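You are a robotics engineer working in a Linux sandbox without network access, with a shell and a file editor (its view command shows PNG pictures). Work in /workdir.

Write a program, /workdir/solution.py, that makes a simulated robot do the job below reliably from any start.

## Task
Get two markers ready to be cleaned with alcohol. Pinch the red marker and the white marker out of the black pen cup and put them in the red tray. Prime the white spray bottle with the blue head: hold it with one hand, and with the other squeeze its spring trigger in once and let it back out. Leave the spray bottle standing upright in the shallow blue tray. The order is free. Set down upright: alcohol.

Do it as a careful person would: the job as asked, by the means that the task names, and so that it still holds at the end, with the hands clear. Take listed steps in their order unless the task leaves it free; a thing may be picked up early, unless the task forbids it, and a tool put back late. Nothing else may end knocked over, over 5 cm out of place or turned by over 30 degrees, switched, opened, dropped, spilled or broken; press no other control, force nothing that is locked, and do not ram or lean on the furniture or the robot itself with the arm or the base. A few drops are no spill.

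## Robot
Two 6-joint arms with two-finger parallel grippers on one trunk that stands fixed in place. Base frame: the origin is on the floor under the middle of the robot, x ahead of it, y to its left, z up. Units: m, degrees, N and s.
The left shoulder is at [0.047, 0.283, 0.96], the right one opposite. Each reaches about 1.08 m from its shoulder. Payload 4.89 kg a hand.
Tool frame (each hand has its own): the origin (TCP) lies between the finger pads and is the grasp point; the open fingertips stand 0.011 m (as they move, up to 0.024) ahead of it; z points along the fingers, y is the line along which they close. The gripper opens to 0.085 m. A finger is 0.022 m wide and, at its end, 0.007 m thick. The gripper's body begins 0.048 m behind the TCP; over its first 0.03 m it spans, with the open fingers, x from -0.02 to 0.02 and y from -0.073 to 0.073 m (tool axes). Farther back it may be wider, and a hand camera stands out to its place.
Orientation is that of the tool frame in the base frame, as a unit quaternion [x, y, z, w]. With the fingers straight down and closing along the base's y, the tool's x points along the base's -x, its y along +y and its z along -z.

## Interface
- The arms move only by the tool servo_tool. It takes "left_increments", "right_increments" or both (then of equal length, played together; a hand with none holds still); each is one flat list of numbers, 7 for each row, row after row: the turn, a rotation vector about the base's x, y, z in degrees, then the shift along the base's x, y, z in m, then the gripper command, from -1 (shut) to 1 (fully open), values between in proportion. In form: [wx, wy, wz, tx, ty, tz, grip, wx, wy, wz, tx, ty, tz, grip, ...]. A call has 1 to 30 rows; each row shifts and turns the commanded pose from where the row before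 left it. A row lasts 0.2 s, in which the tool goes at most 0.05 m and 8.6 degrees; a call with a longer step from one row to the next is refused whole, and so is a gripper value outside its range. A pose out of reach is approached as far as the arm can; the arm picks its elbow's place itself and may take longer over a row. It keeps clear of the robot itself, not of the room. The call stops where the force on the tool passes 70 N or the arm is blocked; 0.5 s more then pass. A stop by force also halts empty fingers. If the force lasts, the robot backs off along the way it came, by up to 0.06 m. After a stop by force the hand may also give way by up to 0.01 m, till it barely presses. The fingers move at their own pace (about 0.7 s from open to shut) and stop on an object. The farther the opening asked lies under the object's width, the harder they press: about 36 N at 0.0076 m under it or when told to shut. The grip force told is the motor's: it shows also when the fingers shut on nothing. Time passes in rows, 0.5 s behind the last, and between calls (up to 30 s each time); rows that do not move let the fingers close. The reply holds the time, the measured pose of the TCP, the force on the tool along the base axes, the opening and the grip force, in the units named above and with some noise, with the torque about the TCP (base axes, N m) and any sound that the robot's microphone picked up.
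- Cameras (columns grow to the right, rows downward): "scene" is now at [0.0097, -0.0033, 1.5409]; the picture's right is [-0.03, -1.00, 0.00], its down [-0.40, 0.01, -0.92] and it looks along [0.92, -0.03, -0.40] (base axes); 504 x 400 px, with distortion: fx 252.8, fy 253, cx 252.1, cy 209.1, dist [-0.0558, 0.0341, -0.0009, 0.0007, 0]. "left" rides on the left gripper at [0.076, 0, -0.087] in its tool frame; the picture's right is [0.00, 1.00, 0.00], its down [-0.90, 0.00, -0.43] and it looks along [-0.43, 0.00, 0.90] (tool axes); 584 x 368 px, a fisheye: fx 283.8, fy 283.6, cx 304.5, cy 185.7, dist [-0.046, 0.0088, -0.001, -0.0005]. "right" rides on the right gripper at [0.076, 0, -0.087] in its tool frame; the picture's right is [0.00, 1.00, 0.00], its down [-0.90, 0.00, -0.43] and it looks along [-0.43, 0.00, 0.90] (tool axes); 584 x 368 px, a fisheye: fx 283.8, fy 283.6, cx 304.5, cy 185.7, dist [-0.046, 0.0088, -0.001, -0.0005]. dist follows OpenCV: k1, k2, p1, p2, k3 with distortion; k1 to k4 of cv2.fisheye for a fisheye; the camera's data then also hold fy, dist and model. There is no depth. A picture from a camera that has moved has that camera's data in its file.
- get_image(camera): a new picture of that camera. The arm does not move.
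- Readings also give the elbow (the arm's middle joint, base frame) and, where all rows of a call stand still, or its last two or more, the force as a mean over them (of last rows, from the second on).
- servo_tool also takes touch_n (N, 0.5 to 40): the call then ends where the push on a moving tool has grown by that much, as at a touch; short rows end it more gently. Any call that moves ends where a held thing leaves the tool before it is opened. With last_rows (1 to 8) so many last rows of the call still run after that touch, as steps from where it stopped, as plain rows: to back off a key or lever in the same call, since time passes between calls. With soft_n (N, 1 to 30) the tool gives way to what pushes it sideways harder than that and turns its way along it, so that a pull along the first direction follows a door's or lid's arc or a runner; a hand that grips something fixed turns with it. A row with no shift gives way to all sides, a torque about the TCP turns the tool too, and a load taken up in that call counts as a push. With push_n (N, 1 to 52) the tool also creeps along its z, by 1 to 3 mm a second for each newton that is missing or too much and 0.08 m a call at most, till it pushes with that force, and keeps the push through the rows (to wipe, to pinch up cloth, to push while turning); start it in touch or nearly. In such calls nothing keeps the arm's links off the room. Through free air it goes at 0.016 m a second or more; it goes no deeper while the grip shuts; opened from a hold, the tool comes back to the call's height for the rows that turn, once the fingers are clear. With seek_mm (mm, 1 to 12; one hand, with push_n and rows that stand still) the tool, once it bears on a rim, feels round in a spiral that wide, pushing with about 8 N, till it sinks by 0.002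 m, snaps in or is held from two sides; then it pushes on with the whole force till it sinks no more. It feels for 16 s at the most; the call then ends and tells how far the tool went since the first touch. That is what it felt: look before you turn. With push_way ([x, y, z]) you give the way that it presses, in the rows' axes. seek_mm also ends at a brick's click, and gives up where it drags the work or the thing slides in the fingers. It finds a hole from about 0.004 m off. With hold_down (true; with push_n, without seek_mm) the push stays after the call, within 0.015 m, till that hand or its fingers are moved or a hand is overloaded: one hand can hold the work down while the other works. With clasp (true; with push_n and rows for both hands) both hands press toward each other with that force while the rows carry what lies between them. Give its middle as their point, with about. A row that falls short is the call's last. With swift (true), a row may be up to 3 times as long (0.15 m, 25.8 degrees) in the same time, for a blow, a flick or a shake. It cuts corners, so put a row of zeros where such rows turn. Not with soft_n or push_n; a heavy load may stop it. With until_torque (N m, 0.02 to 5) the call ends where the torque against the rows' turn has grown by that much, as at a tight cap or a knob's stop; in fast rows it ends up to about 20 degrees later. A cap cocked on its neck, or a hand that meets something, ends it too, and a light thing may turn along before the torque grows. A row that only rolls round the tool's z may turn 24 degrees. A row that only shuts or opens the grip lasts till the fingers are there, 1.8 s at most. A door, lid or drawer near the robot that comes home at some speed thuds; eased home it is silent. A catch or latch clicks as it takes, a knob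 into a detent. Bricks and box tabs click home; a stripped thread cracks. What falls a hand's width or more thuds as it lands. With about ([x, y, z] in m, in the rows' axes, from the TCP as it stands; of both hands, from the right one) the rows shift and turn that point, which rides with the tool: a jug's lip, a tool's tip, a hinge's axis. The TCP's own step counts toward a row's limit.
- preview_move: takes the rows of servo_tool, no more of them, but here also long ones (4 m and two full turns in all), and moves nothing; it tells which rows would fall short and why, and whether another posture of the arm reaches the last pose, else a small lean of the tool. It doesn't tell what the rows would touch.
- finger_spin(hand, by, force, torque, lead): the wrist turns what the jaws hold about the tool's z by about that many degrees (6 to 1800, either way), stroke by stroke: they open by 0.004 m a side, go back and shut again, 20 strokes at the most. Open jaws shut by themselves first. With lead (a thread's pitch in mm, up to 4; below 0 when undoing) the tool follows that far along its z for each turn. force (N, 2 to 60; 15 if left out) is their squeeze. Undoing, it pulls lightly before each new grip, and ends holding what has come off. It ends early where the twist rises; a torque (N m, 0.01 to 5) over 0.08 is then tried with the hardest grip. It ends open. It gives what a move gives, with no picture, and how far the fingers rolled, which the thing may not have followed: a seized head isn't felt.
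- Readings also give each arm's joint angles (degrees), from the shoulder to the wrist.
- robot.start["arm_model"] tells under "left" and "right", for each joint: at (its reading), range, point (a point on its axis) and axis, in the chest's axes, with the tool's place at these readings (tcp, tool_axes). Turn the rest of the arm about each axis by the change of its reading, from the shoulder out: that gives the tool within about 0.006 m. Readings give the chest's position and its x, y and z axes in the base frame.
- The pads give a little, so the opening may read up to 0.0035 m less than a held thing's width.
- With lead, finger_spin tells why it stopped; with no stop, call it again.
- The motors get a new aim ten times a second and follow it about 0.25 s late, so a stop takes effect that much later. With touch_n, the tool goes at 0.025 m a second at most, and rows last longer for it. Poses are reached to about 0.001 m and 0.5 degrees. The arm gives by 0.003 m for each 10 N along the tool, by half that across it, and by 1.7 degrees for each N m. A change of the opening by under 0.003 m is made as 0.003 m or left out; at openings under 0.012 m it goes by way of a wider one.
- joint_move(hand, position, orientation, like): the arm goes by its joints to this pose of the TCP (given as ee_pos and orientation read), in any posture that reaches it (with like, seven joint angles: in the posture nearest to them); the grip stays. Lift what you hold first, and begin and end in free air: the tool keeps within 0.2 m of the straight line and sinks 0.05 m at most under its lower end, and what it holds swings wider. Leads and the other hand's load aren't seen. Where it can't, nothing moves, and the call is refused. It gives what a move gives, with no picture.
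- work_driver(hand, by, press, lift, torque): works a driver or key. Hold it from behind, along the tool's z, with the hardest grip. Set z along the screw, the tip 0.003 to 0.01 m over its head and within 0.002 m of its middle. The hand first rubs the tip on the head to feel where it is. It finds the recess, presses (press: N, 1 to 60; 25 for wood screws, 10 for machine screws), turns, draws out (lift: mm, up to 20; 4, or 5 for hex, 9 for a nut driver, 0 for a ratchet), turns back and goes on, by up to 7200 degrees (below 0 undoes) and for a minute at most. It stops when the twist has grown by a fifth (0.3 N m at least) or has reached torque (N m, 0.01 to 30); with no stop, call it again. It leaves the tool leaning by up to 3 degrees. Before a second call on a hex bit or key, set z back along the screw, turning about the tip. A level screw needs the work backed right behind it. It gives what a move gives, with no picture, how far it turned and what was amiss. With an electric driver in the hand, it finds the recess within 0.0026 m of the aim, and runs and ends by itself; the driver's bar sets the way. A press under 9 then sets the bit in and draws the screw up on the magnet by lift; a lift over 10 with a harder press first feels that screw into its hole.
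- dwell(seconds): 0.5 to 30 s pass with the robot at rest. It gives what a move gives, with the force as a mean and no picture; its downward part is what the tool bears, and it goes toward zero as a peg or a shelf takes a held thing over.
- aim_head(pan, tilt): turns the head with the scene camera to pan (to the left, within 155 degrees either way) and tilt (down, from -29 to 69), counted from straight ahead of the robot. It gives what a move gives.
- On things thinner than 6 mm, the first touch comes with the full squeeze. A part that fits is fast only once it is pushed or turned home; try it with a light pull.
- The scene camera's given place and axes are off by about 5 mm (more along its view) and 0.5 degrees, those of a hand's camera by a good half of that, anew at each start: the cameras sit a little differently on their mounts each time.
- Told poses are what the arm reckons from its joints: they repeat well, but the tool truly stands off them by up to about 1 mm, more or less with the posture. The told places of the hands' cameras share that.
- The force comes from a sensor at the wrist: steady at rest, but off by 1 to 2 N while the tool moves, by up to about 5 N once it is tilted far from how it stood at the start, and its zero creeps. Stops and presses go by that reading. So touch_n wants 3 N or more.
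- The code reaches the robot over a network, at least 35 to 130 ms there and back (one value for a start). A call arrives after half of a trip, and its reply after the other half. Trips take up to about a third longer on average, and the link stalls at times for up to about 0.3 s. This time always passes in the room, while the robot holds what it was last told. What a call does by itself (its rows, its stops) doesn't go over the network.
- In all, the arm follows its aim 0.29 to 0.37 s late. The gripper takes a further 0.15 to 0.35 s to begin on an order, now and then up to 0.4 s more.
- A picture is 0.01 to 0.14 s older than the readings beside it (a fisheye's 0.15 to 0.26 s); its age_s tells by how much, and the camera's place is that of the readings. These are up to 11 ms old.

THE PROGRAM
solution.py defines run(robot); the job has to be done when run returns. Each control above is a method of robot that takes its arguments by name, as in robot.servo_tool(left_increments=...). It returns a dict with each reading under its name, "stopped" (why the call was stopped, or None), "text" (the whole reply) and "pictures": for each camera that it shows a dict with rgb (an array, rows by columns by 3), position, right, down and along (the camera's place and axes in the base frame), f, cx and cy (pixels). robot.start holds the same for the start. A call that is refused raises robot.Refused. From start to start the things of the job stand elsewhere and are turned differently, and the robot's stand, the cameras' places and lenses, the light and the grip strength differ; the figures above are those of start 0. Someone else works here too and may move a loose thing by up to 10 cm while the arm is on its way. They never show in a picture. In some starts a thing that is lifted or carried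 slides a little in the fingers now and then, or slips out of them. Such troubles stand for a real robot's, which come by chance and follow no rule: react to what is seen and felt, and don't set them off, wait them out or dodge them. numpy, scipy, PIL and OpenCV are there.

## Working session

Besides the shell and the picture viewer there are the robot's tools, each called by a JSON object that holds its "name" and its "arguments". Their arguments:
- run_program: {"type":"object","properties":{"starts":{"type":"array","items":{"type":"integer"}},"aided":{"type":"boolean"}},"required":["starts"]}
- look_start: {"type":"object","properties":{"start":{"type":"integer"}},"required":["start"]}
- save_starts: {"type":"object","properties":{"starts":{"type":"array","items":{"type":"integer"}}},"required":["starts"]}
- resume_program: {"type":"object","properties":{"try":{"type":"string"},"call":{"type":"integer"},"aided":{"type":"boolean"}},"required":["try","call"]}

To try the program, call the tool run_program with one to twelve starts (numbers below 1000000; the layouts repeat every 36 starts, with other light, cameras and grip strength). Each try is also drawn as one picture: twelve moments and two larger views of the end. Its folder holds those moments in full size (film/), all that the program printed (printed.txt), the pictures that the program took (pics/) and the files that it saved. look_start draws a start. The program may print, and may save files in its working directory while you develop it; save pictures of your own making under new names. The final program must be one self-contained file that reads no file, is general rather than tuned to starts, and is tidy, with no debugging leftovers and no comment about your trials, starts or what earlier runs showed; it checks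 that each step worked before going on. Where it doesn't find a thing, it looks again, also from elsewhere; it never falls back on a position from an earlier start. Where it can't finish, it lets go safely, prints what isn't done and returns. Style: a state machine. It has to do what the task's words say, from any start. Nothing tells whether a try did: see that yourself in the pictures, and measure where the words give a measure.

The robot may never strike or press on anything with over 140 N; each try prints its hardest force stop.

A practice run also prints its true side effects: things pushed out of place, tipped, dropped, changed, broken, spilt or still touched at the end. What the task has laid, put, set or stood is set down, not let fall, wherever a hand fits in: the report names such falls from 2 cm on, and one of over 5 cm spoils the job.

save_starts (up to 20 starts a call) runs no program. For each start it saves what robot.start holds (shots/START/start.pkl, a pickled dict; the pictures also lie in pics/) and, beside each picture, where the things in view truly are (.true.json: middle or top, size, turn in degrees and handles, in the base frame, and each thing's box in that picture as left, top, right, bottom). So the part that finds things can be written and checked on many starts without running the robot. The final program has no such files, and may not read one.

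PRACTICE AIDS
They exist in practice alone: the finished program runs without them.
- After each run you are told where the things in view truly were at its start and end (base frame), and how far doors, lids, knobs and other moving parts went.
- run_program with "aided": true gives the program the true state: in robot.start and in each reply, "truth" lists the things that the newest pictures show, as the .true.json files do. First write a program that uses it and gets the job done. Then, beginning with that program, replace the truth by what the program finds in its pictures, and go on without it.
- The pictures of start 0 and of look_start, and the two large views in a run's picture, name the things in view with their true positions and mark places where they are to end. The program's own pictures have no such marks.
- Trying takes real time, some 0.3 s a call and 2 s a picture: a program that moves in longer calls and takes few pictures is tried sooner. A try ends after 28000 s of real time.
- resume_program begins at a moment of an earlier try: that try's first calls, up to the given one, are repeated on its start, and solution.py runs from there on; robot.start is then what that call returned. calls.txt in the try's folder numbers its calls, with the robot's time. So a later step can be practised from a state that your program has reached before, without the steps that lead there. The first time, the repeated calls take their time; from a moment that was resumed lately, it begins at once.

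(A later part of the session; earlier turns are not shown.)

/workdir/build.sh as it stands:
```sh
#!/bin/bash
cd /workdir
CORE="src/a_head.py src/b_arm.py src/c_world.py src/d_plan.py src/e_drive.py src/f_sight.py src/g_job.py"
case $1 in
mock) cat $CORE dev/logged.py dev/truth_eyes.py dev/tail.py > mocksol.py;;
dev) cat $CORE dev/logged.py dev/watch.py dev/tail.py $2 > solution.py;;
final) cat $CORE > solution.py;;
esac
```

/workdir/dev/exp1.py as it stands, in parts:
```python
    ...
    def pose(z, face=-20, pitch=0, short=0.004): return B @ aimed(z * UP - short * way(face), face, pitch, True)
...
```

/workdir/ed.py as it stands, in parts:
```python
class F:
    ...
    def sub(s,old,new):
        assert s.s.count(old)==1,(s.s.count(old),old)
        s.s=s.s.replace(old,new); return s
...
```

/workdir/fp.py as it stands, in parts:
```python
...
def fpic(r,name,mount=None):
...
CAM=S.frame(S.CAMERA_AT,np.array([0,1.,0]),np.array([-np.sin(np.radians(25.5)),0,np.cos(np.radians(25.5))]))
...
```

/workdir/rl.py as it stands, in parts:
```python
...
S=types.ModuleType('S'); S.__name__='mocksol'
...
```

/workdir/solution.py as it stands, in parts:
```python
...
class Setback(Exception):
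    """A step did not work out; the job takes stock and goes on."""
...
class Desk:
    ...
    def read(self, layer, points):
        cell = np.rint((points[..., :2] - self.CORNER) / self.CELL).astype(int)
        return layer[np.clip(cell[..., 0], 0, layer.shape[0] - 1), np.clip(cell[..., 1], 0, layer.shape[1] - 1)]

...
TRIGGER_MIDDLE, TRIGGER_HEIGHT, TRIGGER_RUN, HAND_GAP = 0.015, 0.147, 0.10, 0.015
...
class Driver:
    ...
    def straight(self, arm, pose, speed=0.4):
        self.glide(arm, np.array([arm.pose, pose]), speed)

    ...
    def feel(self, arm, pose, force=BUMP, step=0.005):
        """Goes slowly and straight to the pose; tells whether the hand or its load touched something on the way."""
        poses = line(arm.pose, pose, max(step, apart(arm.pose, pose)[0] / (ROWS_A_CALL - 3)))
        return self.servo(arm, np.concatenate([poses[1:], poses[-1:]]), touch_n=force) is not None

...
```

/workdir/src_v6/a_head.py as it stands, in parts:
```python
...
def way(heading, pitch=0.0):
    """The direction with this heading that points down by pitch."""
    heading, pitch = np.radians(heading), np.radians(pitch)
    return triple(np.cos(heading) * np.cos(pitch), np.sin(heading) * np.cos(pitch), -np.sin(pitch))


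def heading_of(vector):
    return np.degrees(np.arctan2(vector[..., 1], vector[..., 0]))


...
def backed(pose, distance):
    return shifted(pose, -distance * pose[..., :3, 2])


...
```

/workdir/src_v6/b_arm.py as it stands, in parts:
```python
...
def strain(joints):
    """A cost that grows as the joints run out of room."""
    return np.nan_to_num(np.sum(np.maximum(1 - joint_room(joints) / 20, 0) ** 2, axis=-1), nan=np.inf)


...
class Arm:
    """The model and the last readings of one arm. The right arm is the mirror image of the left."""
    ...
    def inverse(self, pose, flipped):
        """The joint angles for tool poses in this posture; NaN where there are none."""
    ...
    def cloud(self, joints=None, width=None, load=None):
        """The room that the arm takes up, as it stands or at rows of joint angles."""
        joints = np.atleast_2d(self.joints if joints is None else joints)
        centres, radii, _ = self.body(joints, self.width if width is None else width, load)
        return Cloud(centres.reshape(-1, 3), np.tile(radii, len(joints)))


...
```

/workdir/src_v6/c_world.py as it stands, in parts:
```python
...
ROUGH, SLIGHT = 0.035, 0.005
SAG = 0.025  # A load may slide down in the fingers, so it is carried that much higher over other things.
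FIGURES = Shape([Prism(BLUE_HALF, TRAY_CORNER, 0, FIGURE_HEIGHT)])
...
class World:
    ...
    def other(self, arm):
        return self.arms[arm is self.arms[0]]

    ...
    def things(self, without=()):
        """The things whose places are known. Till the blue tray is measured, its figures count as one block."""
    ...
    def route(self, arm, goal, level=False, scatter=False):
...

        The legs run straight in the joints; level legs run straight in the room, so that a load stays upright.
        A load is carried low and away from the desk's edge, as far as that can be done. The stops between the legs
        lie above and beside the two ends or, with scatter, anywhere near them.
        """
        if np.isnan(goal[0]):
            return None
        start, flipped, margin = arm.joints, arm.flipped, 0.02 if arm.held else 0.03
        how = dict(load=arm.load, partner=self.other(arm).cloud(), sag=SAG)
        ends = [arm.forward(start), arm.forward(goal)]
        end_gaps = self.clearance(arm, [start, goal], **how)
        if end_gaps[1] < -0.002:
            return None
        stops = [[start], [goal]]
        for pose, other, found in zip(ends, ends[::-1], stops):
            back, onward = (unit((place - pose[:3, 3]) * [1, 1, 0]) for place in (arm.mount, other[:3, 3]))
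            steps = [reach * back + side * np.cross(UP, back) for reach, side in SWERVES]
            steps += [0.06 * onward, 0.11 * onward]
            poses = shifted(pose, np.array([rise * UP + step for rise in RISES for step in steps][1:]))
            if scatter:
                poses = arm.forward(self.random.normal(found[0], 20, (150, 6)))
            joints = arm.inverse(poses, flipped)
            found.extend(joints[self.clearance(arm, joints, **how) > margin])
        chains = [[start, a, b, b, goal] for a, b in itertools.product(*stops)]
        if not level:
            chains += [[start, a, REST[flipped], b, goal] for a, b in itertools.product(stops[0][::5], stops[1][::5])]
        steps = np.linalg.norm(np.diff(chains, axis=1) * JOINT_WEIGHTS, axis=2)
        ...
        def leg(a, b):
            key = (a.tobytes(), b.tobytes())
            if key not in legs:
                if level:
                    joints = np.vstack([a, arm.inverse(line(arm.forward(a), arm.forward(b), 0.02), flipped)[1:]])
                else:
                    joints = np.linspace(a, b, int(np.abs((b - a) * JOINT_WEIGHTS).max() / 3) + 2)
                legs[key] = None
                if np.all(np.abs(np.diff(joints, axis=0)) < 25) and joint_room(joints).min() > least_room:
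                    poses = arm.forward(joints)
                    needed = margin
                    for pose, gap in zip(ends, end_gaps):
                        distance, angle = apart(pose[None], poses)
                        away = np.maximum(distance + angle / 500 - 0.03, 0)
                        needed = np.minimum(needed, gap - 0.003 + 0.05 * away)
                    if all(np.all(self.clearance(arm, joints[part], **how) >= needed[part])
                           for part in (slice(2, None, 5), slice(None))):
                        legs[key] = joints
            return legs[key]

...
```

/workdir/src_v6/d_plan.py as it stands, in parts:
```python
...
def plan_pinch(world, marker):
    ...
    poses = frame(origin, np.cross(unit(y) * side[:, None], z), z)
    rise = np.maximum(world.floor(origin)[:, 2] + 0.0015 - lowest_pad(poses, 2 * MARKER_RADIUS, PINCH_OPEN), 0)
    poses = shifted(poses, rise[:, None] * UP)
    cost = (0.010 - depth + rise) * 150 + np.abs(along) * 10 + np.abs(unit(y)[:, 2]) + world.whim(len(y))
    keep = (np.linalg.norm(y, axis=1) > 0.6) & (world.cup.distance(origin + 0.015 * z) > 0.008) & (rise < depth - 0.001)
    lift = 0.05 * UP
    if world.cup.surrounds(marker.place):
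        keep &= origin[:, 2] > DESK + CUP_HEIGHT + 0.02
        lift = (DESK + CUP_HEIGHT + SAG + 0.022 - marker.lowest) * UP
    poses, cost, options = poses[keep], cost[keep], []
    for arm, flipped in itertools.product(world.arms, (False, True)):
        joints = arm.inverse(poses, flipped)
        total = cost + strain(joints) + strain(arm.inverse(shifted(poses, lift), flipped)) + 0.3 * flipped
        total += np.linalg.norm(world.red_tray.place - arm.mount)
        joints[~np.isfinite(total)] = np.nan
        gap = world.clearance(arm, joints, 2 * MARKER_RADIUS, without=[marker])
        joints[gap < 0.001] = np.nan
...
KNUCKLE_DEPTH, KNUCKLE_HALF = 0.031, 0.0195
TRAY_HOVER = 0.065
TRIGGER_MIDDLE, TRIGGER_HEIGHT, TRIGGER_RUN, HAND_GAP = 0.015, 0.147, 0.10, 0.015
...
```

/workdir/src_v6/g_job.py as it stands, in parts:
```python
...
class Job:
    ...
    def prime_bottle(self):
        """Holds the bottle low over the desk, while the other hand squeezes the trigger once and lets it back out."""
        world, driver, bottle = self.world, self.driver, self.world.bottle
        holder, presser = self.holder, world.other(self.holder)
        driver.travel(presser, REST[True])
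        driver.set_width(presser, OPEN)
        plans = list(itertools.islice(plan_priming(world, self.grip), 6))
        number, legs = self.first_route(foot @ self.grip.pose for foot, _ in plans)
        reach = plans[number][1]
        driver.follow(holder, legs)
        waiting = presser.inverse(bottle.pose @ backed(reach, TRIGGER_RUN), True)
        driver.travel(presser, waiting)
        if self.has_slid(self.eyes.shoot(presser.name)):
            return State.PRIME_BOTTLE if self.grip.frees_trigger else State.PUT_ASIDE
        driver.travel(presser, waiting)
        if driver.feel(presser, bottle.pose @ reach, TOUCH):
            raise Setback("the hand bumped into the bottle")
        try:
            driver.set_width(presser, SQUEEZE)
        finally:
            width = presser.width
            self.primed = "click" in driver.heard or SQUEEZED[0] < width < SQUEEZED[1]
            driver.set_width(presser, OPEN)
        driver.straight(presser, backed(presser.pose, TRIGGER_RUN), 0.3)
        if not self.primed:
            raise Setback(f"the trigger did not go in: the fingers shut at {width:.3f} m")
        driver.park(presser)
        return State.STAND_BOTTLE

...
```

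View /workdir/runs/035_start120/film.png

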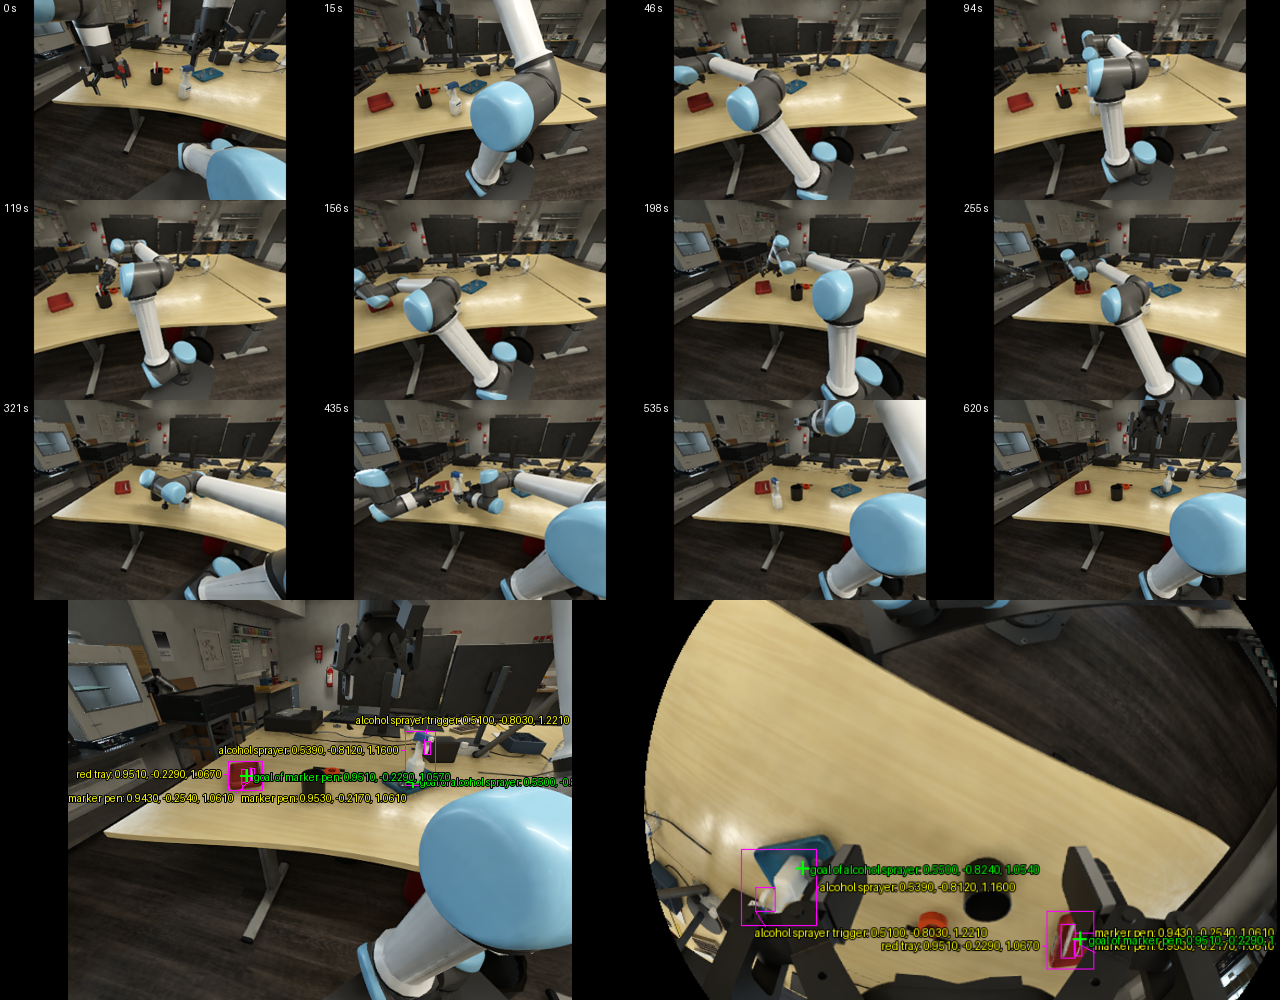

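```bash
cd /workdir; cat > e.py <<'E'
from ed import F
with F('src/c_world.py') as f:
    f.sub("SAG = 0.025  # A load may slide down in the fingers, so it is carried that much higher over other things.",
          "MARKER_SAG, BOTTLE_SAG = 0.025, 0.05  # A load may slide down in the fingers, so it is carried that much higher.")
    f.sub("        how = dict(load=arm.load, partner=self.other(arm).cloud(), sag=SAG)",
          "        sag = BOTTLE_SAG if arm.held is self.bottle else MARKER_SAG\n        how = dict(load=arm.load, partner=self.other(arm).cloud(), sag=sag)")
with F('src/d_plan.py') as f:
    f.sub("CUP_HEIGHT + SAG +","CUP_HEIGHT + MARKER_SAG +")
    f.sub("TRAY_HOVER = 0.065","TRAY_HOVER = BOTTLE_SAG + 0.03")
E
python3 e.py; ./build.sh mock; cat all.sh; time bash all.sh 2>&1 | tail -40 | cut -c1-150; ./build.sh dev
```

```text
export OMP_NUM_THREADS=1; (python3 mock.py $(seq 0 17) > m1.txt & python3 mock.py $(seq 18 35) > m2.txt; wait); bash show.sh
0  16s robot 383s M TP stand finis [gripr75/180, OK, m:h0.22,e-0.28 a:h0.13,e-0.15]
1  19s robot 401s M TP stand finis [gripr75/180, OK, m:h0.22,e-0.28 a:h0.08,e-0.17]
2  22s robot 460s M take_ put_a TP stand finis [gripr75/90, gripr75/0, OK, m:h0.26,e-0.10 a:h0.13,e-0.20]
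3  30s robot 431s M TP stand put_a take_ stand finis [gripr75/0, gripr137/-45, OK, m:h0.22,e-0.09 a:h0.13,e-0.30]
4  18s robot 449s M take_ put_a TP stand finis [gripl137/-165, gripr75/180, OK, m:h0.22,e-0.23 a:h0.08,e-0.23]
5  32s robot 521s M take_ put_a TP stand put_a take_ stand finis [gripr137/-165, gripr75/180, gripr75/-90, OK, m:h0.22,e-0.24 a:h0.11,e-0.30]
6  37s robot 533s M take_ put_a TP stand put_a take_ stand finis [gripr75/-90, gripr75/0, gripr137/-45, OK, m:h0.24,e-0.10 a:h0.08,e-0.21]
7  18s robot 431s M take_ put_a TP stand finis [gripl75/90, gripr75/180, OK, m:h0.24,e-0.21 a:h0.08,e-0.19]
8  15s robot 375s M TP stand finis [gripr75/180, OK, m:h0.22,e-0.15 a:h0.11,e-0.14]
9  26s robot 456s M TP stand put_a take_ stand finis [gripr75/0, gripr75/90, OK, m:h0.22,e-0.24 a:h0.13,e-0.14]
10  22s robot 430s M take_ put_a TP stand finis [gripr137/15, gripr75/0, OK, m:h0.22,e-0.07 a:h0.13,e-0.12]
11  21s robot 479s M take_ put_a TP stand finis [gripl137/-60, gripl75/0, OK, m:h0.22,e-0.17 a:h0.17,e-0.12]
12  30s robot 536s M take_ put_a TP stand put_a take_ stand finis [gripr75/180, gripr75/180, gripr75/-90, OK, m:h0.22,e-0.21 a:h0.17,e-0.14]
13  20s robot 462s M take_ put_a TP stand finis [gripl137/180, gripr75/180, OK, m:h0.22,e-0.28 a:h0.11,e-0.12]
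14  17s robot 353s M TP stand finis [gripr75/180, OK, m:h0.22,e-0.28 a:h0.13,e-0.17]
15  27s robot 449s M TP stand put_a take_ stand finis [gripr75/180, gripr75/-90, OK, m:h0.22,e-0.16 a:h0.13,e-0.22]
16  26s robot 437s M TP stand put_a take_ stand finis [gripl75/180, gripr75/-90, OK, m:h0.22,e-0.13 a:h0.13,e-0.15]
17  14s robot 363s M TP stand finis [gripr75/180, OK, m:h0.24,e-0.26 a:h0.16,e-0.35]
18  36s robot 441s M TP stand put_a take_ stand finis [gripr75/0, gripr137/-45, OK, m:h0.22,e-0.22 a:h0.08,e-0.17]
19  22s robot 458s M take_ put_a TP stand finis [gripr75/0, gripr75/0, OK, m:h0.22,e-0.26 a:h0.13,e-0.20]
20  22s robot 449s M take_ put_a TP stand finis [gripr75/0, gripr75/0, OK, m:h0.24,e-0.12 a:h0.11,e-0.27]
21  18s robot 458s M take_ put_a TP stand finis [gripr75/-90, gripr75/0, OK, m:h0.22,e-0.16 a:h0.13,e-0.27]
22  15s robot 365s M TP stand finis [gripr75/180, OK, m:h0.22,e-0.28 a:h0.11,e-0.30]
23  19s robot 457s M take_ put_a TP stand finis [gripr75/90, gripr75/0, OK, m:h0.22,e-0.28 a:h0.13,e-0.24]
24  19s robot 358s M TP stand finis [gripr75/0, OK, m:h0.22,e-0.09 a:h0.13,e-0.16]
25  20s robot 442s M take_ put_a TP stand finis [gripr75/-90, gripr75/0, OK, m:h0.24,e-0.23 a:h0.16,e-0.31]
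26  16s robot 436s M take_ put_a TP stand finis [gripr75/-90, gripr75/180, OK, m:h0.22,e-0.27 a:h0.08,e-0.22]
27  22s robot 475s M take_ put_a TP stand finis [gripr75/-90, gripl75/180, OK, m:h0.22,e-0.07 a:h0.13,e-0.12]
28  18s robot 467s M take_ put_a TP stand finis [gripr75/-90, gripr75/0, OK, m:h0.22,e-0.24 a:h0.09,e-0.23]
29  27s robot 447s M TP stand put_a take_ stand finis [gripl75/0, gripr75/90, OK, m:h0.22,e-0.17 a:h0.08,e-0.28]
30  20s robot 482s M take_ put_a TP stand finis [gripr75/90, gripr75/0, OK, m:h0.24,e-0.28 a:h0.16,e-0.15]
31  14s robot 364s M TP stand finis [gripr75/0, OK, m:h0.22,e-0.28 a:h0.13,e-0.28]
32  16s robot 382s M TP stand finis [gripr75/0, OK, m:h0.22,e-0.23 a:h0.08,e-0.20]
33  19s robot 471s M take_ put_a TP stand finis [gripr75/90, gripl75/0, OK, m:h0.22,e-0.28 a:h0.13,e-0.18]
34  26s robot 447s M TP stand put_a take_ stand finis [gripr75/180, gripr75/90, OK, m:h0.22,e-0.18 a:h0.13,e-0.26]
35  21s robot 479s M take_ put_a TP stand finis [gripr75/-90, gripl75/180, OK, m:h0.22,e-0.28 a:h0.13,e-0.14]
real	6m53.023s
user	11m30.011s
sys	0m10.633s
```

```bash
cd /workdir; cat > e.py <<'E'
from ed import F
with F('src/c_world.py') as f:
    f.sub("            steps += [0.06 * onward, 0.11 * onward]\n",
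          "            steps += [0.06 * onward, 0.11 * onward]\n"
          "            if level:\n"
          "                steps += [0.13 * way(heading_of(pose[:3, 1]) + turn) for turn in range(0, 360, 90)]\n")
E
python3 e.py; ./build.sh mock; grep -o "a:h0\.[0-9]*" <(bash show.sh) | sort | uniq -c | tr '\n' ' '; echo; time bash all.sh > all_new.txt 2>&1; grep -c OK all_new.txt; grep -o "a:h0\.[0-9]*" all_new.txt | sort | uniq -c | tr '\n' ' '
```

```text
      8 a:h0.08       1 a:h0.09       5 a:h0.11      17 a:h0.13       3 a:h0.16       2 a:h0.17 
36
     24 a:h0.08       2 a:h0.11       1 a:h0.12       7 a:h0.13       1 a:h0.16       1 a:h0.17 
real	6m52.801s
user	11m22.831s
sys	0m10.123s
```

```bash
cd /workdir; ./build.sh dev; python3 -c "import ast;ast.parse(open('solution.py').read())"
```

```text
(no output)
```

{"name": "run_program", "arguments": {"starts": [120,119,1020,1056], "aided": true}}

```text
start 120: the program ran to its end; ended at 528 s after 179 calls; force stops 0; side effects: none; picture: runs/036_start120/film.png
truly, at the start (base frame, m): alcohol sprayer middle [0.421, -0.461, 1.156], turned -88.0 degrees; alcohol sprayer trigger middle [0.42, -0.431, 1.217], turned to -0.0 degrees (shut 0.0, open 20.0); drip tray top [0.55, -0.824, 1.054], turned -92.0 degrees; marker pen middle [0.675, -0.42, 1.129], turned -45.0 degrees; red tray middle [0.95, -0.233, 1.067], turned -13.0 degrees; marker pen middle [0.668, -0.396, 1.129], turned -45.0 degrees
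truly, at the end (base frame, m): alcohol sprayer middle [0.564, -0.819, 1.16], turned -17.0 degrees; alcohol sprayer trigger middle [0.536, -0.81, 1.221], turned to -0.0 degrees (shut 0.0, open 20.0); drip tray top [0.55, -0.824, 1.054], turned -92.0 degrees; marker pen middle [0.952, -0.213, 1.061], turned 75.0 degrees; red tray middle [0.952, -0.229, 1.067], turned -14.0 degrees; marker pen middle [0.941, -0.262, 1.061], turned 80.0 degrees
truly, parts that move: alcohol sprayer trigger turns from 0 (shut) to 20 (open) degrees: -0 at the start, -0 to 20 on the way, -0 at the end
Both markers lie in the red tray, and the primed spray bottle stands in the blue tray.

start 119: the program ran to its end; ended at 563 s after 182 calls; force stops 0; side effects: none; picture: runs/036_start119/film.png
truly, at the start (base frame, m): alcohol sprayer middle [0.909, 0.225, 1.156], turned -102.0 degrees; alcohol sprayer trigger middle [0.915, 0.254, 1.217], turned to -0.0 degrees (shut 0.0, open 20.0); drip tray top [0.725, -0.295, 1.054], turned -160.0 degrees; marker pen middle [0.824, 0.18, 1.129], turned 0.0 degrees; red tray middle [0.709, 0.376, 1.067], turned -128.0 degrees; marker pen middle [0.803, 0.192, 1.129], turned 0.0 degrees; pen cup middle [0.81, 0.18, 1.097], turned 0.0 degrees; wet resin figure middle [0.687, -0.309, 1.08], turned 20.0 degrees
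truly, at the end (base frame, m): alcohol sprayer middle [0.736, -0.296, 1.16], turned 117.0 degrees; alcohol sprayer trigger middle [0.749, -0.322, 1.221], turned to -0.0 degrees (shut 0.0, open 20.0); drip tray top [0.725, -0.295, 1.054], turned -160.0 degrees; marker pen middle [0.691, 0.388, 1.061], turned 146.0 degrees; red tray middle [0.709, 0.376, 1.067], turned -128.0 degrees; marker pen middle [0.727, 0.362, 1.061], turned -39.0 degrees
truly, parts that move: alcohol sprayer trigger turns from 0 (shut) to 20 (open) degrees: -0 at the start, -0 to 20 on the way, -0 at the end
Both markers lie in the red tray, and the primed spray bottle stands in the blue tray.

start 1020: the program ran to its end; ended at 572 s after 183 calls; force stops 0; side effects: none; picture: runs/036_start1020/film.png
truly, at the start (base frame, m): alcohol sprayer middle [0.421, -0.461, 1.156], turned -88.0 degrees; alcohol sprayer trigger middle [0.42, -0.431, 1.217], turned to -0.0 degrees (shut 0.0, open 20.0); drip tray top [0.55, -0.824, 1.054], turned -92.0 degrees; marker pen middle [0.675, -0.42, 1.129], turned -45.0 degrees; red tray middle [0.95, -0.233, 1.067], turned -13.0 degrees; marker pen middle [0.668, -0.396, 1.129], turned -45.0 degrees; pen cup middle [0.665, -0.41, 1.097], turned -45.0 degrees; wet resin figure middle [0.553, -0.764, 1.08], turned 88.0 degrees
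truly, at the end (base frame, m): alcohol sprayer middle [0.564, -0.819, 1.16], turned -24.0 degrees; alcohol sprayer trigger middle [0.537, -0.806, 1.221], turned to -0.0 degrees (shut 0.0, open 20.0); drip tray top [0.55, -0.824, 1.054], turned -92.0 degrees; marker pen middle [0.946, -0.254, 1.061], turned 77.0 degrees; red tray middle [0.952, -0.229, 1.067], turned -14.0 degrees; marker pen middle [0.953, -0.216, 1.061], turned -109.0 degrees
truly, parts that move: alcohol sprayer trigger turns from 0 (shut) to 20 (open) degrees: -0 at the start, -0 to 20 on the way, -0 at the end
Both markers lie in the red tray, and the primed spray bottle stands in the blue tray.

start 1056: the program ran to its end; ended at 574 s after 188 calls; force stops 0; side effects: none; picture: runs/036_start1056/film.png
truly, at the start (base frame, m): alcohol sprayer middle [0.42, -0.461, 1.156], turned -88.0 degrees; alcohol sprayer trigger middle [0.419, -0.431, 1.217], turned to -0.0 degrees (shut 0.0, open 20.0); drip tray top [0.55, -0.824, 1.054], turned -92.0 degrees; marker pen middle [0.675, -0.42, 1.129], turned -45.0 degrees; red tray middle [0.95, -0.233, 1.067], turned -13.0 degrees; marker pen middle [0.668, -0.397, 1.129], turned -45.0 degrees; pen cup middle [0.665, -0.41, 1.097], turned -45.0 degrees; wet resin figure middle [0.552, -0.765, 1.08], turned 88.0 degrees; drip tray middle [0.55, -0.824, 1.062], turned -92.0 degrees
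truly, at the end (base frame, m): alcohol sprayer middle [0.563, -0.819, 1.16], turned -25.0 degrees; alcohol sprayer trigger middle [0.536, -0.807, 1.221], turned to -0.0 degrees (shut 0.0, open 20.0); drip tray top [0.55, -0.824, 1.054], turned -92.0 degrees; marker pen middle [0.953, -0.216, 1.061], turned 75.0 degrees; red tray middle [0.952, -0.23, 1.067], turned -14.0 degrees; marker pen middle [0.942, -0.26, 1.061], turned 78.0 degrees
truly, parts that move: alcohol sprayer trigger turns from 0 (shut) to 20 (open) degrees: -0 at the start, -0 to 20 on the way, -0 at the end
Both markers lie in the red tray, and the primed spray bottle stands in the blue tray.
```

```bash
cd /workdir; awk '$2>370 && $2<500 {printf "%s %s %s | ", $1,$2,$4}' runs/035_start120/calls.txt; echo; ls runs/035_start120/pics | grep png | tail -28 | tr '\n' ' '; grep -n "== prime_bottle" -A32 runs/036_start120/log.txt | grep -v "^[0-9]*-        " | cut -c1-170
```

```text
130 386.5 servo_tool | 131 388.3 joint_move | 132 393.1 servo_tool | 133 395.4 servo_tool | 134 395.4 get_image | 135 400.1 servo_tool | 136 402.8 servo_tool | 137 404.9 servo_tool | 138 409.0 servo_tool | 139 410.9 joint_move | 140 414.4 servo_tool | 141 418.0 servo_tool | 142 422.3 servo_tool | 143 427.8 servo_tool | 144 427.9 get_image | 145 428.0 get_image | 146 434.6 servo_tool | 147 439.7 servo_tool | 148 442.4 servo_tool | 149 446.5 servo_tool | 150 450.0 servo_tool | 151 455.5 servo_tool | 152 456.6 aim_head | 153 456.7 get_image | 154 462.1 servo_tool | 155 462.1 get_image | 156 462.3 get_image | 157 472.1 servo_tool | 158 478.5 servo_tool | 159 480.6 servo_tool | 160 483.0 servo_tool | 161 484.7 servo_tool | 162 487.4 servo_tool | 163 490.7 servo_tool | 164 493.1 servo_tool | 165 496.6 servo_tool | 166 497.6 aim_head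 | 167 497.7 get_image | 
120_scene.png 123_right.png 126_right.png 128_right.png 131_right.png 137_left.png 138_right.png 151_scene.png 153_right.png 156_right.png 158_right.png 164_right.png 175_left.png 176_right.png 185_scene.png 187_left.png 188_right.png 200_scene.png 202_left.png 205_left.png 209_left.png 214_right.png 223_left.png 224_right.png 233_scene.png 235_right.png 239_right.png 242_right.png 282:== prime_bottle
283-  [139] servo_tool t=399.4 [('l', 17)] L[0.4372, 0.2523, 1.4875] 0.0851/0.2 R[0.6069, -0.5482, 1.1641] 0.0504/43.7 
285-  [140] joint_move t=401.3 [] L[0.5653, 0.3417, 1.62] 0.0851/0.1 R[0.6069, -0.5482, 1.1641] 0.0504/44.7 
287-  [141] servo_tool t=404.8 [('l', 14)] L[0.5471, 0.4124, 1.5301] 0.0851/0.1 R[0.6068, -0.5482, 1.1641] 0.0504/43.8 
289-  [142] servo_tool t=407.9 [('r', 10)] L[0.5471, 0.4124, 1.53] 0.0851/0.0 R[0.5198, -0.4517, 1.1642] 0.0504/43.8 
291-  [143] servo_tool t=412.6 [('r', 20)] L[0.5471, 0.4124, 1.5301] 0.0851/0.0 R[0.5926, -0.2545, 1.1648] 0.0504/43.9 
293-  [144] servo_tool t=418.1 [('l', 24)] L[0.5679, -0.1539, 1.2365] 0.0851/0.0 R[0.5927, -0.2546, 1.1648] 0.0504/44.4 
295-  [145] get_image left
296-  [146] get_image right
297-  * hold slide 0 here 0.52 slid 0.51 swung 0.52 dist [0.23, 0.11] spray bottle [0.61, -0.25, 1.09] z[-0.0, -0.0, 1.0] y-165 - ERR [-2, -1, 0] off 3
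298-  [147] servo_tool t=424.8 [('l', 5)] L[0.5687, -0.1529, 1.2375] 0.0851/0.1 R[0.5927, -0.2545, 1.1648] 0.05/44.1 
300-  [148] servo_tool t=429.9 [('l', 22)] L[0.5938, -0.2497, 1.2368] 0.0851/0.0 R[0.5927, -0.2545, 1.1648] 0.05/43.9 
302-  [149] servo_tool t=432.6 [('l', 7)] L[0.598, -0.2467, 1.2357] 0.0517/45.1 R[0.5901, -0.256, 1.1648] 0.05/43.7 
305-  [150] servo_tool t=436.2 [('l', 7)] L[0.5994, -0.245, 1.2351] 0.0851/0.1 R[0.5926, -0.2544, 1.1642] 0.05/43.5 
307-  [151] servo_tool t=439.7 [('l', 14)] L[0.5679, -0.1523, 1.2361] 0.0851/0.0 R[0.5926, -0.2542, 1.1642] 0.05/42.9 
309-  [152] servo_tool t=445.2 [('l', 24)] L[0.5469, 0.4113, 1.5299] 0.0851/0.0 R[0.5926, -0.2543, 1.1643] 0.05/43.3 
311-   cpu 5.4
312-== stand_bottle
313-  [153] servo_tool t=451.1 [('l', 5)] L[0.5477, 0.4119, 1.5306] 0.0851/0.0 R[0.5927, -0.2544, 1.1642] 0.05/43.4 
```

```bash
cd /workdir; cat > t.py <<'E'
from fp import *
for r,n in (('035_start120','175_left'),):
    p=fpic(r,n); t=p.told@np.linalg.inv(CAM); a=S.Arm('left')
    for b in (0,-0.05,-0.1): j=a.inverse(S.backed(t,b),True); print(S.backed(t,b)[:3,3].round(3),j.round(),S.strain(j).round(2))
E
python3 t.py; for d in 036_start1020 036_start1056; do grep "== prime_bottle" -A32 runs/$d/log.txt | grep -v "^        " | grep -A6 "hold slide" | cut -c1-150; done
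```

```text
[ 0.566 -0.152  1.236] [ 23.  21.  72.   2. -39.  -0.] 0.0
[ 0.58  -0.2    1.236] [ 27.  27.  64.  -0. -43.  -0.] 0.0
[ 0.593 -0.248  1.236] [ 31.  34.  53.  -4. -46.  -0.] 0.0
  * hold slide 0 here 0.50 slid 0.50 swung 0.50 dist [0.23, 0.1] spray bottle [0.609, -0.25, 1.091] z[0.0, -0.0, 1.0] y-165 - ERR [-1, 0, 0] off 2
  [152] servo_tool t=460.8 [('l', 5)] L[0.568, -0.1537, 1.2377] 0.0851/0.0 R[0.5921, -0.255, 1.1658] 0.05/34.5 
  [153] servo_tool t=465.9 [('l', 22)] L[0.5927, -0.2503, 1.2378] 0.0851/0.1 R[0.5921, -0.255, 1.1658] 0.05/35.3 
  [154] servo_tool t=468.6 [('l', 7)] L[0.5968, -0.2479, 1.2372] 0.0514/36.1 R[0.5899, -0.2561, 1.1663] 0.05/35.6 
  [155] servo_tool t=472.4 [('l', 7)] L[0.5983, -0.2469, 1.2366] 0.0851/0.0 R[0.5922, -0.2545, 1.1655] 0.05/34.7 
  [156] servo_tool t=475.9 [('l', 14)] L[0.5654, -0.155, 1.2377] 0.0851/0.1 R[0.5922, -0.2545, 1.1655] 0.05/35.2 
  [157] servo_tool t=481.5 [('l', 24)] L[0.5474, 0.4126, 1.5307] 0.0851/0.0 R[0.5922, -0.2545, 1.1655] 0.05/35.6 
  * hold slide 0 here 0.48 slid 0.52 swung 0.52 dist [0.22, 0.1] spray bottle [0.61, -0.25, 1.09] z[-0.0, -0.0, 1.0] y-165 - ERR [-3, 0, 4] off 5
  [150] servo_tool t=445.3 [('l', 5)] L[0.5684, -0.1532, 1.237] 0.0852/0.0 R[0.5928, -0.2545, 1.165] 0.05/42.6 
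  [151] servo_tool t=450.4 [('l', 22)] L[0.5937, -0.2501, 1.2367] 0.0852/0.1 R[0.5927, -0.2545, 1.165] 0.05/42.5 
  [152] servo_tool t=453.1 [('l', 7)] L[0.5964, -0.2483, 1.2368] 0.0536/43.8 R[0.5911, -0.2557, 1.1654] 0.05/42.1 
  [153] servo_tool t=456.4 [('l', 7)] L[0.5964, -0.2485, 1.2368] 0.0852/0.1 R[0.5929, -0.2546, 1.165] 0.05/42.4 
  [154] servo_tool t=459.9 [('l', 14)] L[0.5662, -0.1541, 1.2378] 0.0852/0.1 R[0.5929, -0.2546, 1.165] 0.05/43.0 
  [155] servo_tool t=465.5 [('l', 24)] L[0.5476, 0.4117, 1.5309] 0.0852/0.0 R[0.593, -0.2546, 1.165] 0.05/43.1 
```

```bash
cd /workdir; cat > e.py <<'E'
from ed import F
with F('src/g_job.py') as f:
    f.sub("""        driver.straight(presser, backed(presser.pose, TRIGGER_RUN), 0.3)
""","""        if driver.feel(presser, backed(presser.pose, TRIGGER_RUN)):
            raise Setback("the hand caught on the bottle")
""")
E
python3 e.py; ./build.sh mock; OMP_NUM_THREADS=1 python3 mock.py 12 1 | tail -4 | cut -c1-160; ./build.sh final; awk 'length>120' solution.py | wc -l; md5sum solution.py; rm -rf src_v7; cp -r src src_v7
```

```text
12  30s robot 537s pinch lay_m pinch lay_m take_ put_a take_ prime stand put_a take_ stand finis ['gripr75/180', 'gripr75/180', 'gripr75/-90', 'Both markers lie
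1  16s robot 403s pinch lay_m pinch lay_m take_ prime stand finis ['gripr75/180', 'Both markers lie in the red tray, and the primed spray bottle stands in the b
0
e3c13d2226d2e23a1f4521d0d73e5097  solution.py
```

{"name": "run_program", "arguments": {"starts": [123,124,125,126,127,128,129,130,131,132,133,134]}}

```text
start 123: the program ran to its end; ended at 427 s after 147 calls; force stops 0; side effects: none; picture: runs/037_start123/film.png
truly, at the start (base frame, m): alcohol sprayer middle [0.755, -0.086, 1.156], turned 56.0 degrees; alcohol sprayer trigger middle [0.738, -0.11, 1.217], turned to -0.0 degrees (shut 0.0, open 20.0); marker pen middle [0.774, 0.18, 1.129], turned 0.0 degrees; red tray middle [0.688, 0.432, 1.067], turned 87.0 degrees; marker pen middle [0.753, 0.192, 1.129], turned 0.0 degrees
truly, at the end (base frame, m): alcohol sprayer middle [0.882, -0.309, 1.16], turned 48.0 degrees; alcohol sprayer trigger middle [0.862, -0.331, 1.221], turned to -0.0 degrees (shut 0.0, open 20.0); drip tray top [0.907, -0.286, 1.054], turned -12.0 degrees; marker pen middle [0.713, 0.43, 1.061], turned -179.0 degrees; red tray middle [0.688, 0.432, 1.067], turned 87.0 degrees; marker pen middle [0.675, 0.432, 1.061], turned -2.0 degrees
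truly, parts that move: alcohol sprayer trigger turns from 0 (shut) to 20 (open) degrees: -0 at the start, -0 to 20 on the way, -0 at the end
Both markers lie in the red tray, and the primed spray bottle stands in the blue tray.

start 124: the program ran to its end; ended at 707 s after 221 calls; force stops 0; side effects: none; picture: runs/037_start124/film.png
truly, at the start (base frame, m): alcohol sprayer middle [0.683, 0.094, 1.156], turned -23.0 degrees; alcohol sprayer trigger middle [0.656, 0.105, 1.217], turned to -0.0 degrees (shut 0.0, open 20.0); drip tray top [0.851, -0.426, 1.054], turned -31.0 degrees; marker pen middle [0.824, 0.18, 1.129], turned 0.0 degrees; red tray middle [0.671, 0.449, 1.067], turned -78.0 degrees; marker pen middle [0.803, 0.192, 1.129], turned 0.0 degrees; pen cup middle [0.81, 0.18, 1.097], turned 0.0 degrees
truly, at the end (base frame, m): alcohol sprayer middle [0.847, -0.413, 1.16], turned -120.0 degrees; alcohol sprayer trigger middle [0.861, -0.387, 1.221], turned to -0.0 degrees (shut 0.0, open 20.0); drip tray top [0.85, -0.426, 1.054], turned -31.0 degrees; marker pen middle [0.655, 0.444, 1.061], turned -165.0 degrees; red tray middle [0.671, 0.449, 1.067], turned -78.0 degrees; marker pen middle [0.69, 0.451, 1.061], turned 7.0 degrees
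truly, parts that move: alcohol sprayer trigger turns from 0 (shut) to 20 (open) degrees: -0 at the start, -0 to 20 on the way, -0 at the end
STAND_BOTTLE: the right arm did not arrive: it fell short
PUT_ASIDE: the right arm did not arrive: it fell short
Both markers lie in the red tray, and the primed spray bottle stands in the blue tray.

start 125: the program ran to its end; ended at 509 s after 166 calls; force stops 0; side effects: none; picture: runs/037_start125/film.png
truly, at the start (base frame, m): alcohol sprayer middle [0.812, -0.146, 1.156], turned 53.0 degrees; alcohol sprayer trigger middle [0.795, -0.17, 1.217], turned to -0.0 degrees (shut 0.0, open 20.0); drip tray top [0.844, -0.405, 1.054], turned -101.0 degrees; marker pen middle [0.774, 0.18, 1.129], turned 0.0 degrees; red tray middle [0.872, 0.534, 1.067], turned 136.0 degrees; marker pen middle [0.753, 0.192, 1.129], turned 0.0 degrees
truly, at the end (base frame, m): alcohol sprayer middle [0.837, -0.394, 1.16], turned -11.0 degrees; alcohol sprayer trigger middle [0.808, -0.388, 1.221], turned to -0.0 degrees (shut 0.0, open 20.0); drip tray top [0.844, -0.405, 1.054], turned -101.0 degrees; marker pen middle [0.884, 0.549, 1.061], turned -136.0 degrees; red tray middle [0.872, 0.534, 1.067], turned 136.0 degrees; marker pen middle [0.857, 0.521, 1.061], turned -135.0 degrees
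truly, parts that move: alcohol sprayer trigger turns from 0 (shut) to 20 (open) degrees: -0 at the start, -0 to 20 on the way, -0 at the end
Both markers lie in the red tray, and the primed spray bottle stands in the blue tray.

start 126: the program ran to its end; ended at 451 s after 151 calls; force stops 0; side effects: none; picture: runs/037_start126/film.png
truly, at the start (base frame, m): alcohol sprayer middle [0.724, -0.047, 1.156], turned -177.0 degrees; alcohol sprayer trigger middle [0.754, -0.045, 1.217], turned to -0.0 degrees (shut 0.0, open 20.0); drip tray top [0.646, -0.238, 1.054], turned -24.0 degrees; marker pen middle [0.774, 0.13, 1.129], turned 0.0 degrees; red tray middle [0.709, 0.357, 1.067], turned 109.0 degrees; marker pen middle [0.753, 0.142, 1.129], turned 0.0 degrees; wet resin figure middle [0.591, -0.214, 1.08], turned 156.0 degrees; drip tray middle [0.646, -0.238, 1.062], turned -24.0 degrees; wet resin figure middle [0.683, -0.254, 1.08], turned 156.0 degrees
truly, at the end (base frame, m): alcohol sprayer middle [0.63, -0.241, 1.16], turned -137.0 degrees; alcohol sprayer trigger middle [0.652, -0.221, 1.221], turned to -0.0 degrees (shut 0.0, open 20.0); drip tray top [0.646, -0.238, 1.054], turned -24.0 degrees; marker pen middle [0.692, 0.35, 1.061], turned -163.0 degrees; red tray middle [0.71, 0.357, 1.067], turned 109.0 degrees; marker pen middle [0.73, 0.359, 1.061], turned 19.0 degrees
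truly, parts that move: alcohol sprayer trigger turns from 0 (shut) to 20 (open) degrees: -0 at the start, -0 to 20 on the way, -0 at the end
Both markers lie in the red tray, and the primed spray bottle stands in the blue tray.

start 127: the program ran to its end; ended at 529 s after 174 calls; force stops 0; side effects: none; picture: runs/037_start127/film.png
truly, at the start (base frame, m): alcohol sprayer middle [1.007, -0.018, 1.156], turned -131.0 degrees; drip tray top [0.772, -0.464, 1.054], turned -105.0 degrees; marker pen middle [0.874, 0.13, 1.129], turned 0.0 degrees; red tray middle [0.834, 0.388, 1.067], turned 44.0 degrees; marker pen middle [0.853, 0.142, 1.129], turned 0.0 degrees
truly, at the end (base frame, m): alcohol sprayer middle [0.785, -0.458, 1.16], turned 165.0 degrees; alcohol sprayer trigger middle [0.814, -0.466, 1.221], turned to -0.0 degrees (shut 0.0, open 20.0); drip tray top [0.772, -0.464, 1.054], turned -105.0 degrees; marker pen middle [0.844, 0.379, 1.061], turned -48.0 degrees; red tray middle [0.834, 0.388, 1.067], turned 44.0 degrees; marker pen middle [0.818, 0.404, 1.061], turned -47.0 degrees
truly, parts that move: alcohol sprayer trigger turns from 0 (shut) to 20 (open) degrees: -0 at the start, -0 to 20 on the way, -0 at the end
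Both markers lie in the red tray, and the primed spray bottle stands in the blue tray.

start 128: the program ran to its end; ended at 543 s after 173 calls; force stops 0; side effects: none; picture: runs/037_start128/film.png
truly, at the start (base frame, m): alcohol sprayer middle [1.035, -0.126, 1.156], turned -151.0 degrees; alcohol sprayer trigger middle [1.061, -0.111, 1.217], turned to -0.0 degrees (shut 0.0, open 20.0); drip tray top [0.731, -0.311, 1.054], turned -124.0 degrees; marker pen middle [0.774, 0.08, 1.129], turned 0.0 degrees; red tray middle [0.6, 0.414, 1.067], turned -18.0 degrees; marker pen middle [0.753, 0.092, 1.129], turned 0.0 degrees; pen cup middle [0.76, 0.08, 1.097], turned 0.0 degrees; wet resin figure middle [0.709, -0.344, 1.08], turned 56.0 degrees
truly, at the end (base frame, m): alcohol sprayer middle [0.742, -0.305, 1.16], turned 154.0 degrees; alcohol sprayer trigger middle [0.769, -0.318, 1.221], turned to -0.0 degrees (shut 0.0, open 20.0); drip tray top [0.731, -0.311, 1.054], turned -124.0 degrees; marker pen middle [0.607, 0.43, 1.061], turned 63.0 degrees; red tray middle [0.6, 0.414, 1.067], turned -18.0 degrees; marker pen middle [0.594, 0.393, 1.061], turned 71.0 degrees
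truly, parts that move: alcohol sprayer trigger turns from 0 (shut) to 20 (open) degrees: -0 at the start, -0 to 20 on the way, -0 at the end
Both markers lie in the red tray, and the primed spray bottle stands in the blue tray.

start 129: the program ran to its end; ended at 656 s after 210 calls; force stops 0; side effects: none; picture: runs/037_start129/film.png
truly, at the start (base frame, m): alcohol sprayer middle [0.831, -0.131, 1.156], turned -80.0 degrees; alcohol sprayer trigger middle [0.826, -0.101, 1.217], turned to -0.0 degrees (shut 0.0, open 20.0); marker pen middle [0.874, 0.13, 1.129], turned 0.0 degrees; red tray middle [0.727, 0.476, 1.067], turned 173.0 degrees; marker pen middle [0.853, 0.142, 1.129], turned 0.0 degrees
truly, at the end (base frame, m): alcohol sprayer middle [0.85, -0.428, 1.16], turned -148.0 degrees; alcohol sprayer trigger middle [0.875, -0.412, 1.221], turned to -0.0 degrees (shut 0.0, open 20.0); drip tray top [0.842, -0.423, 1.054], turned 130.0 degrees; marker pen middle [0.722, 0.46, 1.061], turned -97.0 degrees; red tray middle [0.727, 0.476, 1.067], turned 173.0 degrees; marker pen middle [0.728, 0.492, 1.061], turned -99.0 degrees
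truly, parts that move: alcohol sprayer trigger turns from 0 (shut) to 20 (open) degrees: -0 at the start, -0 to 20 on the way, -0 at the end
PUT_ASIDE: the spray bottle slipped out of the right hand
Both markers lie in the red tray, and the primed spray bottle stands in the blue tray.

start 130: the program ran to its end; ended at 538 s after 177 calls; force stops 0; side effects: none; picture: runs/037_start130/film.png
truly, at the start (base frame, m): alcohol sprayer middle [0.96, -0.013, 1.156], turned 46.0 degrees; alcohol sprayer trigger middle [0.939, -0.034, 1.217], turned to -0.0 degrees (shut 0.0, open 20.0); drip tray top [0.818, -0.358, 1.054], turned -86.0 degrees; marker pen middle [0.824, 0.18, 1.129], turned 0.0 degrees; red tray middle [0.833, 0.41, 1.067], turned 33.0 degrees; marker pen middle [0.803, 0.192, 1.129], turned 0.0 degrees; pen cup middle [0.81, 0.18, 1.097], turned 0.0 degrees
truly, at the end (base frame, m): alcohol sprayer middle [0.807, -0.348, 1.16], turned 4.0 degrees; alcohol sprayer trigger middle [0.777, -0.35, 1.221], turned to -0.0 degrees (shut 0.0, open 20.0); drip tray top [0.818, -0.358, 1.054], turned -86.0 degrees; marker pen middle [0.827, 0.418, 1.061], turned 124.0 degrees; red tray middle [0.833, 0.41, 1.067], turned 33.0 degrees; marker pen middle [0.842, 0.391, 1.061], turned -58.0 degrees
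truly, parts that move: alcohol sprayer trigger turns from 0 (shut) to 20 (open) degrees: -0 at the start, -0 to 20 on the way, -0 at the end
Both markers lie in the red tray, and the primed spray bottle stands in the blue tray.

start 131: the program ran to its end; ended at 552 s after 181 calls; force stops 0; side effects: none; picture: runs/037_start131/film.png
truly, at the start (base frame, m): alcohol sprayer middle [0.847, -0.05, 1.156], turned 131.0 degrees; alcohol sprayer trigger middle [0.866, -0.073, 1.217], turned to -0.0 degrees (shut 0.0, open 20.0); drip tray top [0.819, -0.372, 1.054], turned 39.0 degrees; marker pen middle [0.824, 0.18, 1.129], turned 0.0 degrees; red tray middle [0.849, 0.525, 1.067], turned 80.0 degrees; marker pen middle [0.803, 0.192, 1.129], turned 0.0 degrees; pen cup middle [0.81, 0.18, 1.097], turned 0.0 degrees
truly, at the end (base frame, m): alcohol sprayer middle [0.814, -0.385, 1.16], turned 121.0 degrees; alcohol sprayer trigger middle [0.829, -0.41, 1.221], turned to -0.0 degrees (shut 0.0, open 20.0); drip tray top [0.819, -0.372, 1.054], turned 39.0 degrees; marker pen middle [0.875, 0.519, 1.061], turned 171.0 degrees; red tray middle [0.849, 0.525, 1.067], turned 80.0 degrees; marker pen middle [0.826, 0.53, 1.061], turned -11.0 degrees
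truly, parts that move: alcohol sprayer trigger turns from 0 (shut) to 20 (open) degrees: -0 at the start, -0 to 20 on the way, -0 at the end
Both markers lie in the red tray, and the primed spray bottle stands in the blue tray.

start 132: the program ran to its end; ended at 704 s after 223 calls; force stops 0; side effects: none; picture: runs/037_start132/film.png
truly, at the start (base frame, m): alcohol sprayer middle [0.92, -0.061, 1.156], turned -164.0 degrees; alcohol sprayer trigger middle [0.949, -0.053, 1.217], turned to -0.0 degrees (shut 0.0, open 20.0); drip tray top [0.692, -0.036, 1.054], turned -12.0 degrees; marker pen middle [0.824, 0.13, 1.129], turned 0.0 degrees; red tray middle [0.633, 0.29, 1.067], turned 73.0 degrees; marker pen middle [0.803, 0.142, 1.129], turned 0.0 degrees; wet resin figure middle [0.633, -0.023, 1.08], turned 168.0 degrees; drip tray middle [0.692, -0.036, 1.062], turned -12.0 degrees; wet resin figure middle [0.731, -0.045, 1.08], turned 168.0 degrees; pen cup middle [0.81, 0.13, 1.097], turned 0.0 degrees
truly, at the end (base frame, m): alcohol sprayer middle [0.686, -0.027, 1.16], turned -110.0 degrees; alcohol sprayer trigger middle [0.696, 0.001, 1.221], turned to -0.0 degrees (shut 0.0, open 20.0); drip tray top [0.692, -0.036, 1.054], turned -12.0 degrees; marker pen middle [0.613, 0.297, 1.061], turned 166.0 degrees; red tray middle [0.633, 0.29, 1.067], turned 73.0 degrees; marker pen middle [0.654, 0.284, 1.061], turned -18.0 degrees
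truly, parts that move: alcohol sprayer trigger turns from 0 (shut) to 20 (open) degrees: -0 at the start, -0 to 20 on the way, -0 at the end
Both markers lie in the red tray, and the primed spray bottle stands in the blue tray.

start 133: the program ran to its end; ended at 663 s after 217 calls; force stops 0; side effects: none; picture: runs/037_start133/film.png
truly, at the start (base frame, m): alcohol sprayer middle [0.78, -0.178, 1.156], turned -112.0 degrees; alcohol sprayer trigger middle [0.791, -0.151, 1.217], turned to -0.0 degrees (shut 0.0, open 20.0); drip tray top [0.8, -0.379, 1.054], turned -87.0 degrees; marker pen middle [0.774, 0.13, 1.129], turned 0.0 degrees; red tray middle [0.707, 0.391, 1.067], turned 134.0 degrees; marker pen middle [0.753, 0.142, 1.129], turned 0.0 degrees; pen cup middle [0.76, 0.13, 1.097], turned 0.0 degrees
truly, at the end (base frame, m): alcohol sprayer middle [0.808, -0.369, 1.16], turned -176.0 degrees; alcohol sprayer trigger middle [0.838, -0.367, 1.221], turned to -0.0 degrees (shut 0.0, open 20.0); drip tray top [0.8, -0.379, 1.054], turned -87.0 degrees; marker pen middle [0.72, 0.405, 1.061], turned 46.0 degrees; red tray middle [0.707, 0.391, 1.067], turned 134.0 degrees; marker pen middle [0.694, 0.379, 1.061], turned 43.0 degrees
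truly, parts that move: alcohol sprayer trigger turns from 0 (shut) to 20 (open) degrees: -0 at the start, -0 to 20 on the way, -0 at the end
Both markers lie in the red tray, and the primed spray bottle stands in the blue tray.

start 134: the program ran to its end; ended at 654 s after 210 calls; force stops 0; side effects: none; picture: runs/037_start134/film.png
truly, at the start (base frame, m): alcohol sprayer middle [0.942, -0.104, 1.156], turned -41.0 degrees; alcohol sprayer trigger middle [0.919, -0.085, 1.217], turned to -0.0 degrees (shut 0.0, open 20.0); marker pen middle [0.874, 0.08, 1.129], turned 0.0 degrees; red tray middle [0.859, 0.366, 1.067], turned -105.0 degrees; marker pen middle [0.853, 0.092, 1.129], turned 0.0 degrees
truly, at the end (base frame, m): alcohol sprayer middle [0.978, -0.283, 1.16], turned -60.0 degrees; alcohol sprayer trigger middle [0.963, -0.257, 1.221], turned to -0.0 degrees (shut 0.0, open 20.0); drip tray top [0.977, -0.3, 1.054], turned -143.0 degrees; marker pen middle [0.875, 0.361, 1.061], turned -16.0 degrees; red tray middle [0.859, 0.366, 1.067], turned -105.0 degrees; marker pen middle [0.843, 0.37, 1.061], turned -16.0 degrees
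truly, parts that move: alcohol sprayer trigger turns from 0 (shut) to 20 (open) degrees: -0 at the start, -0 to 20 on the way, -0 at the end
Both markers lie in the red tray, and the primed spray bottle stands in the blue tray.
```

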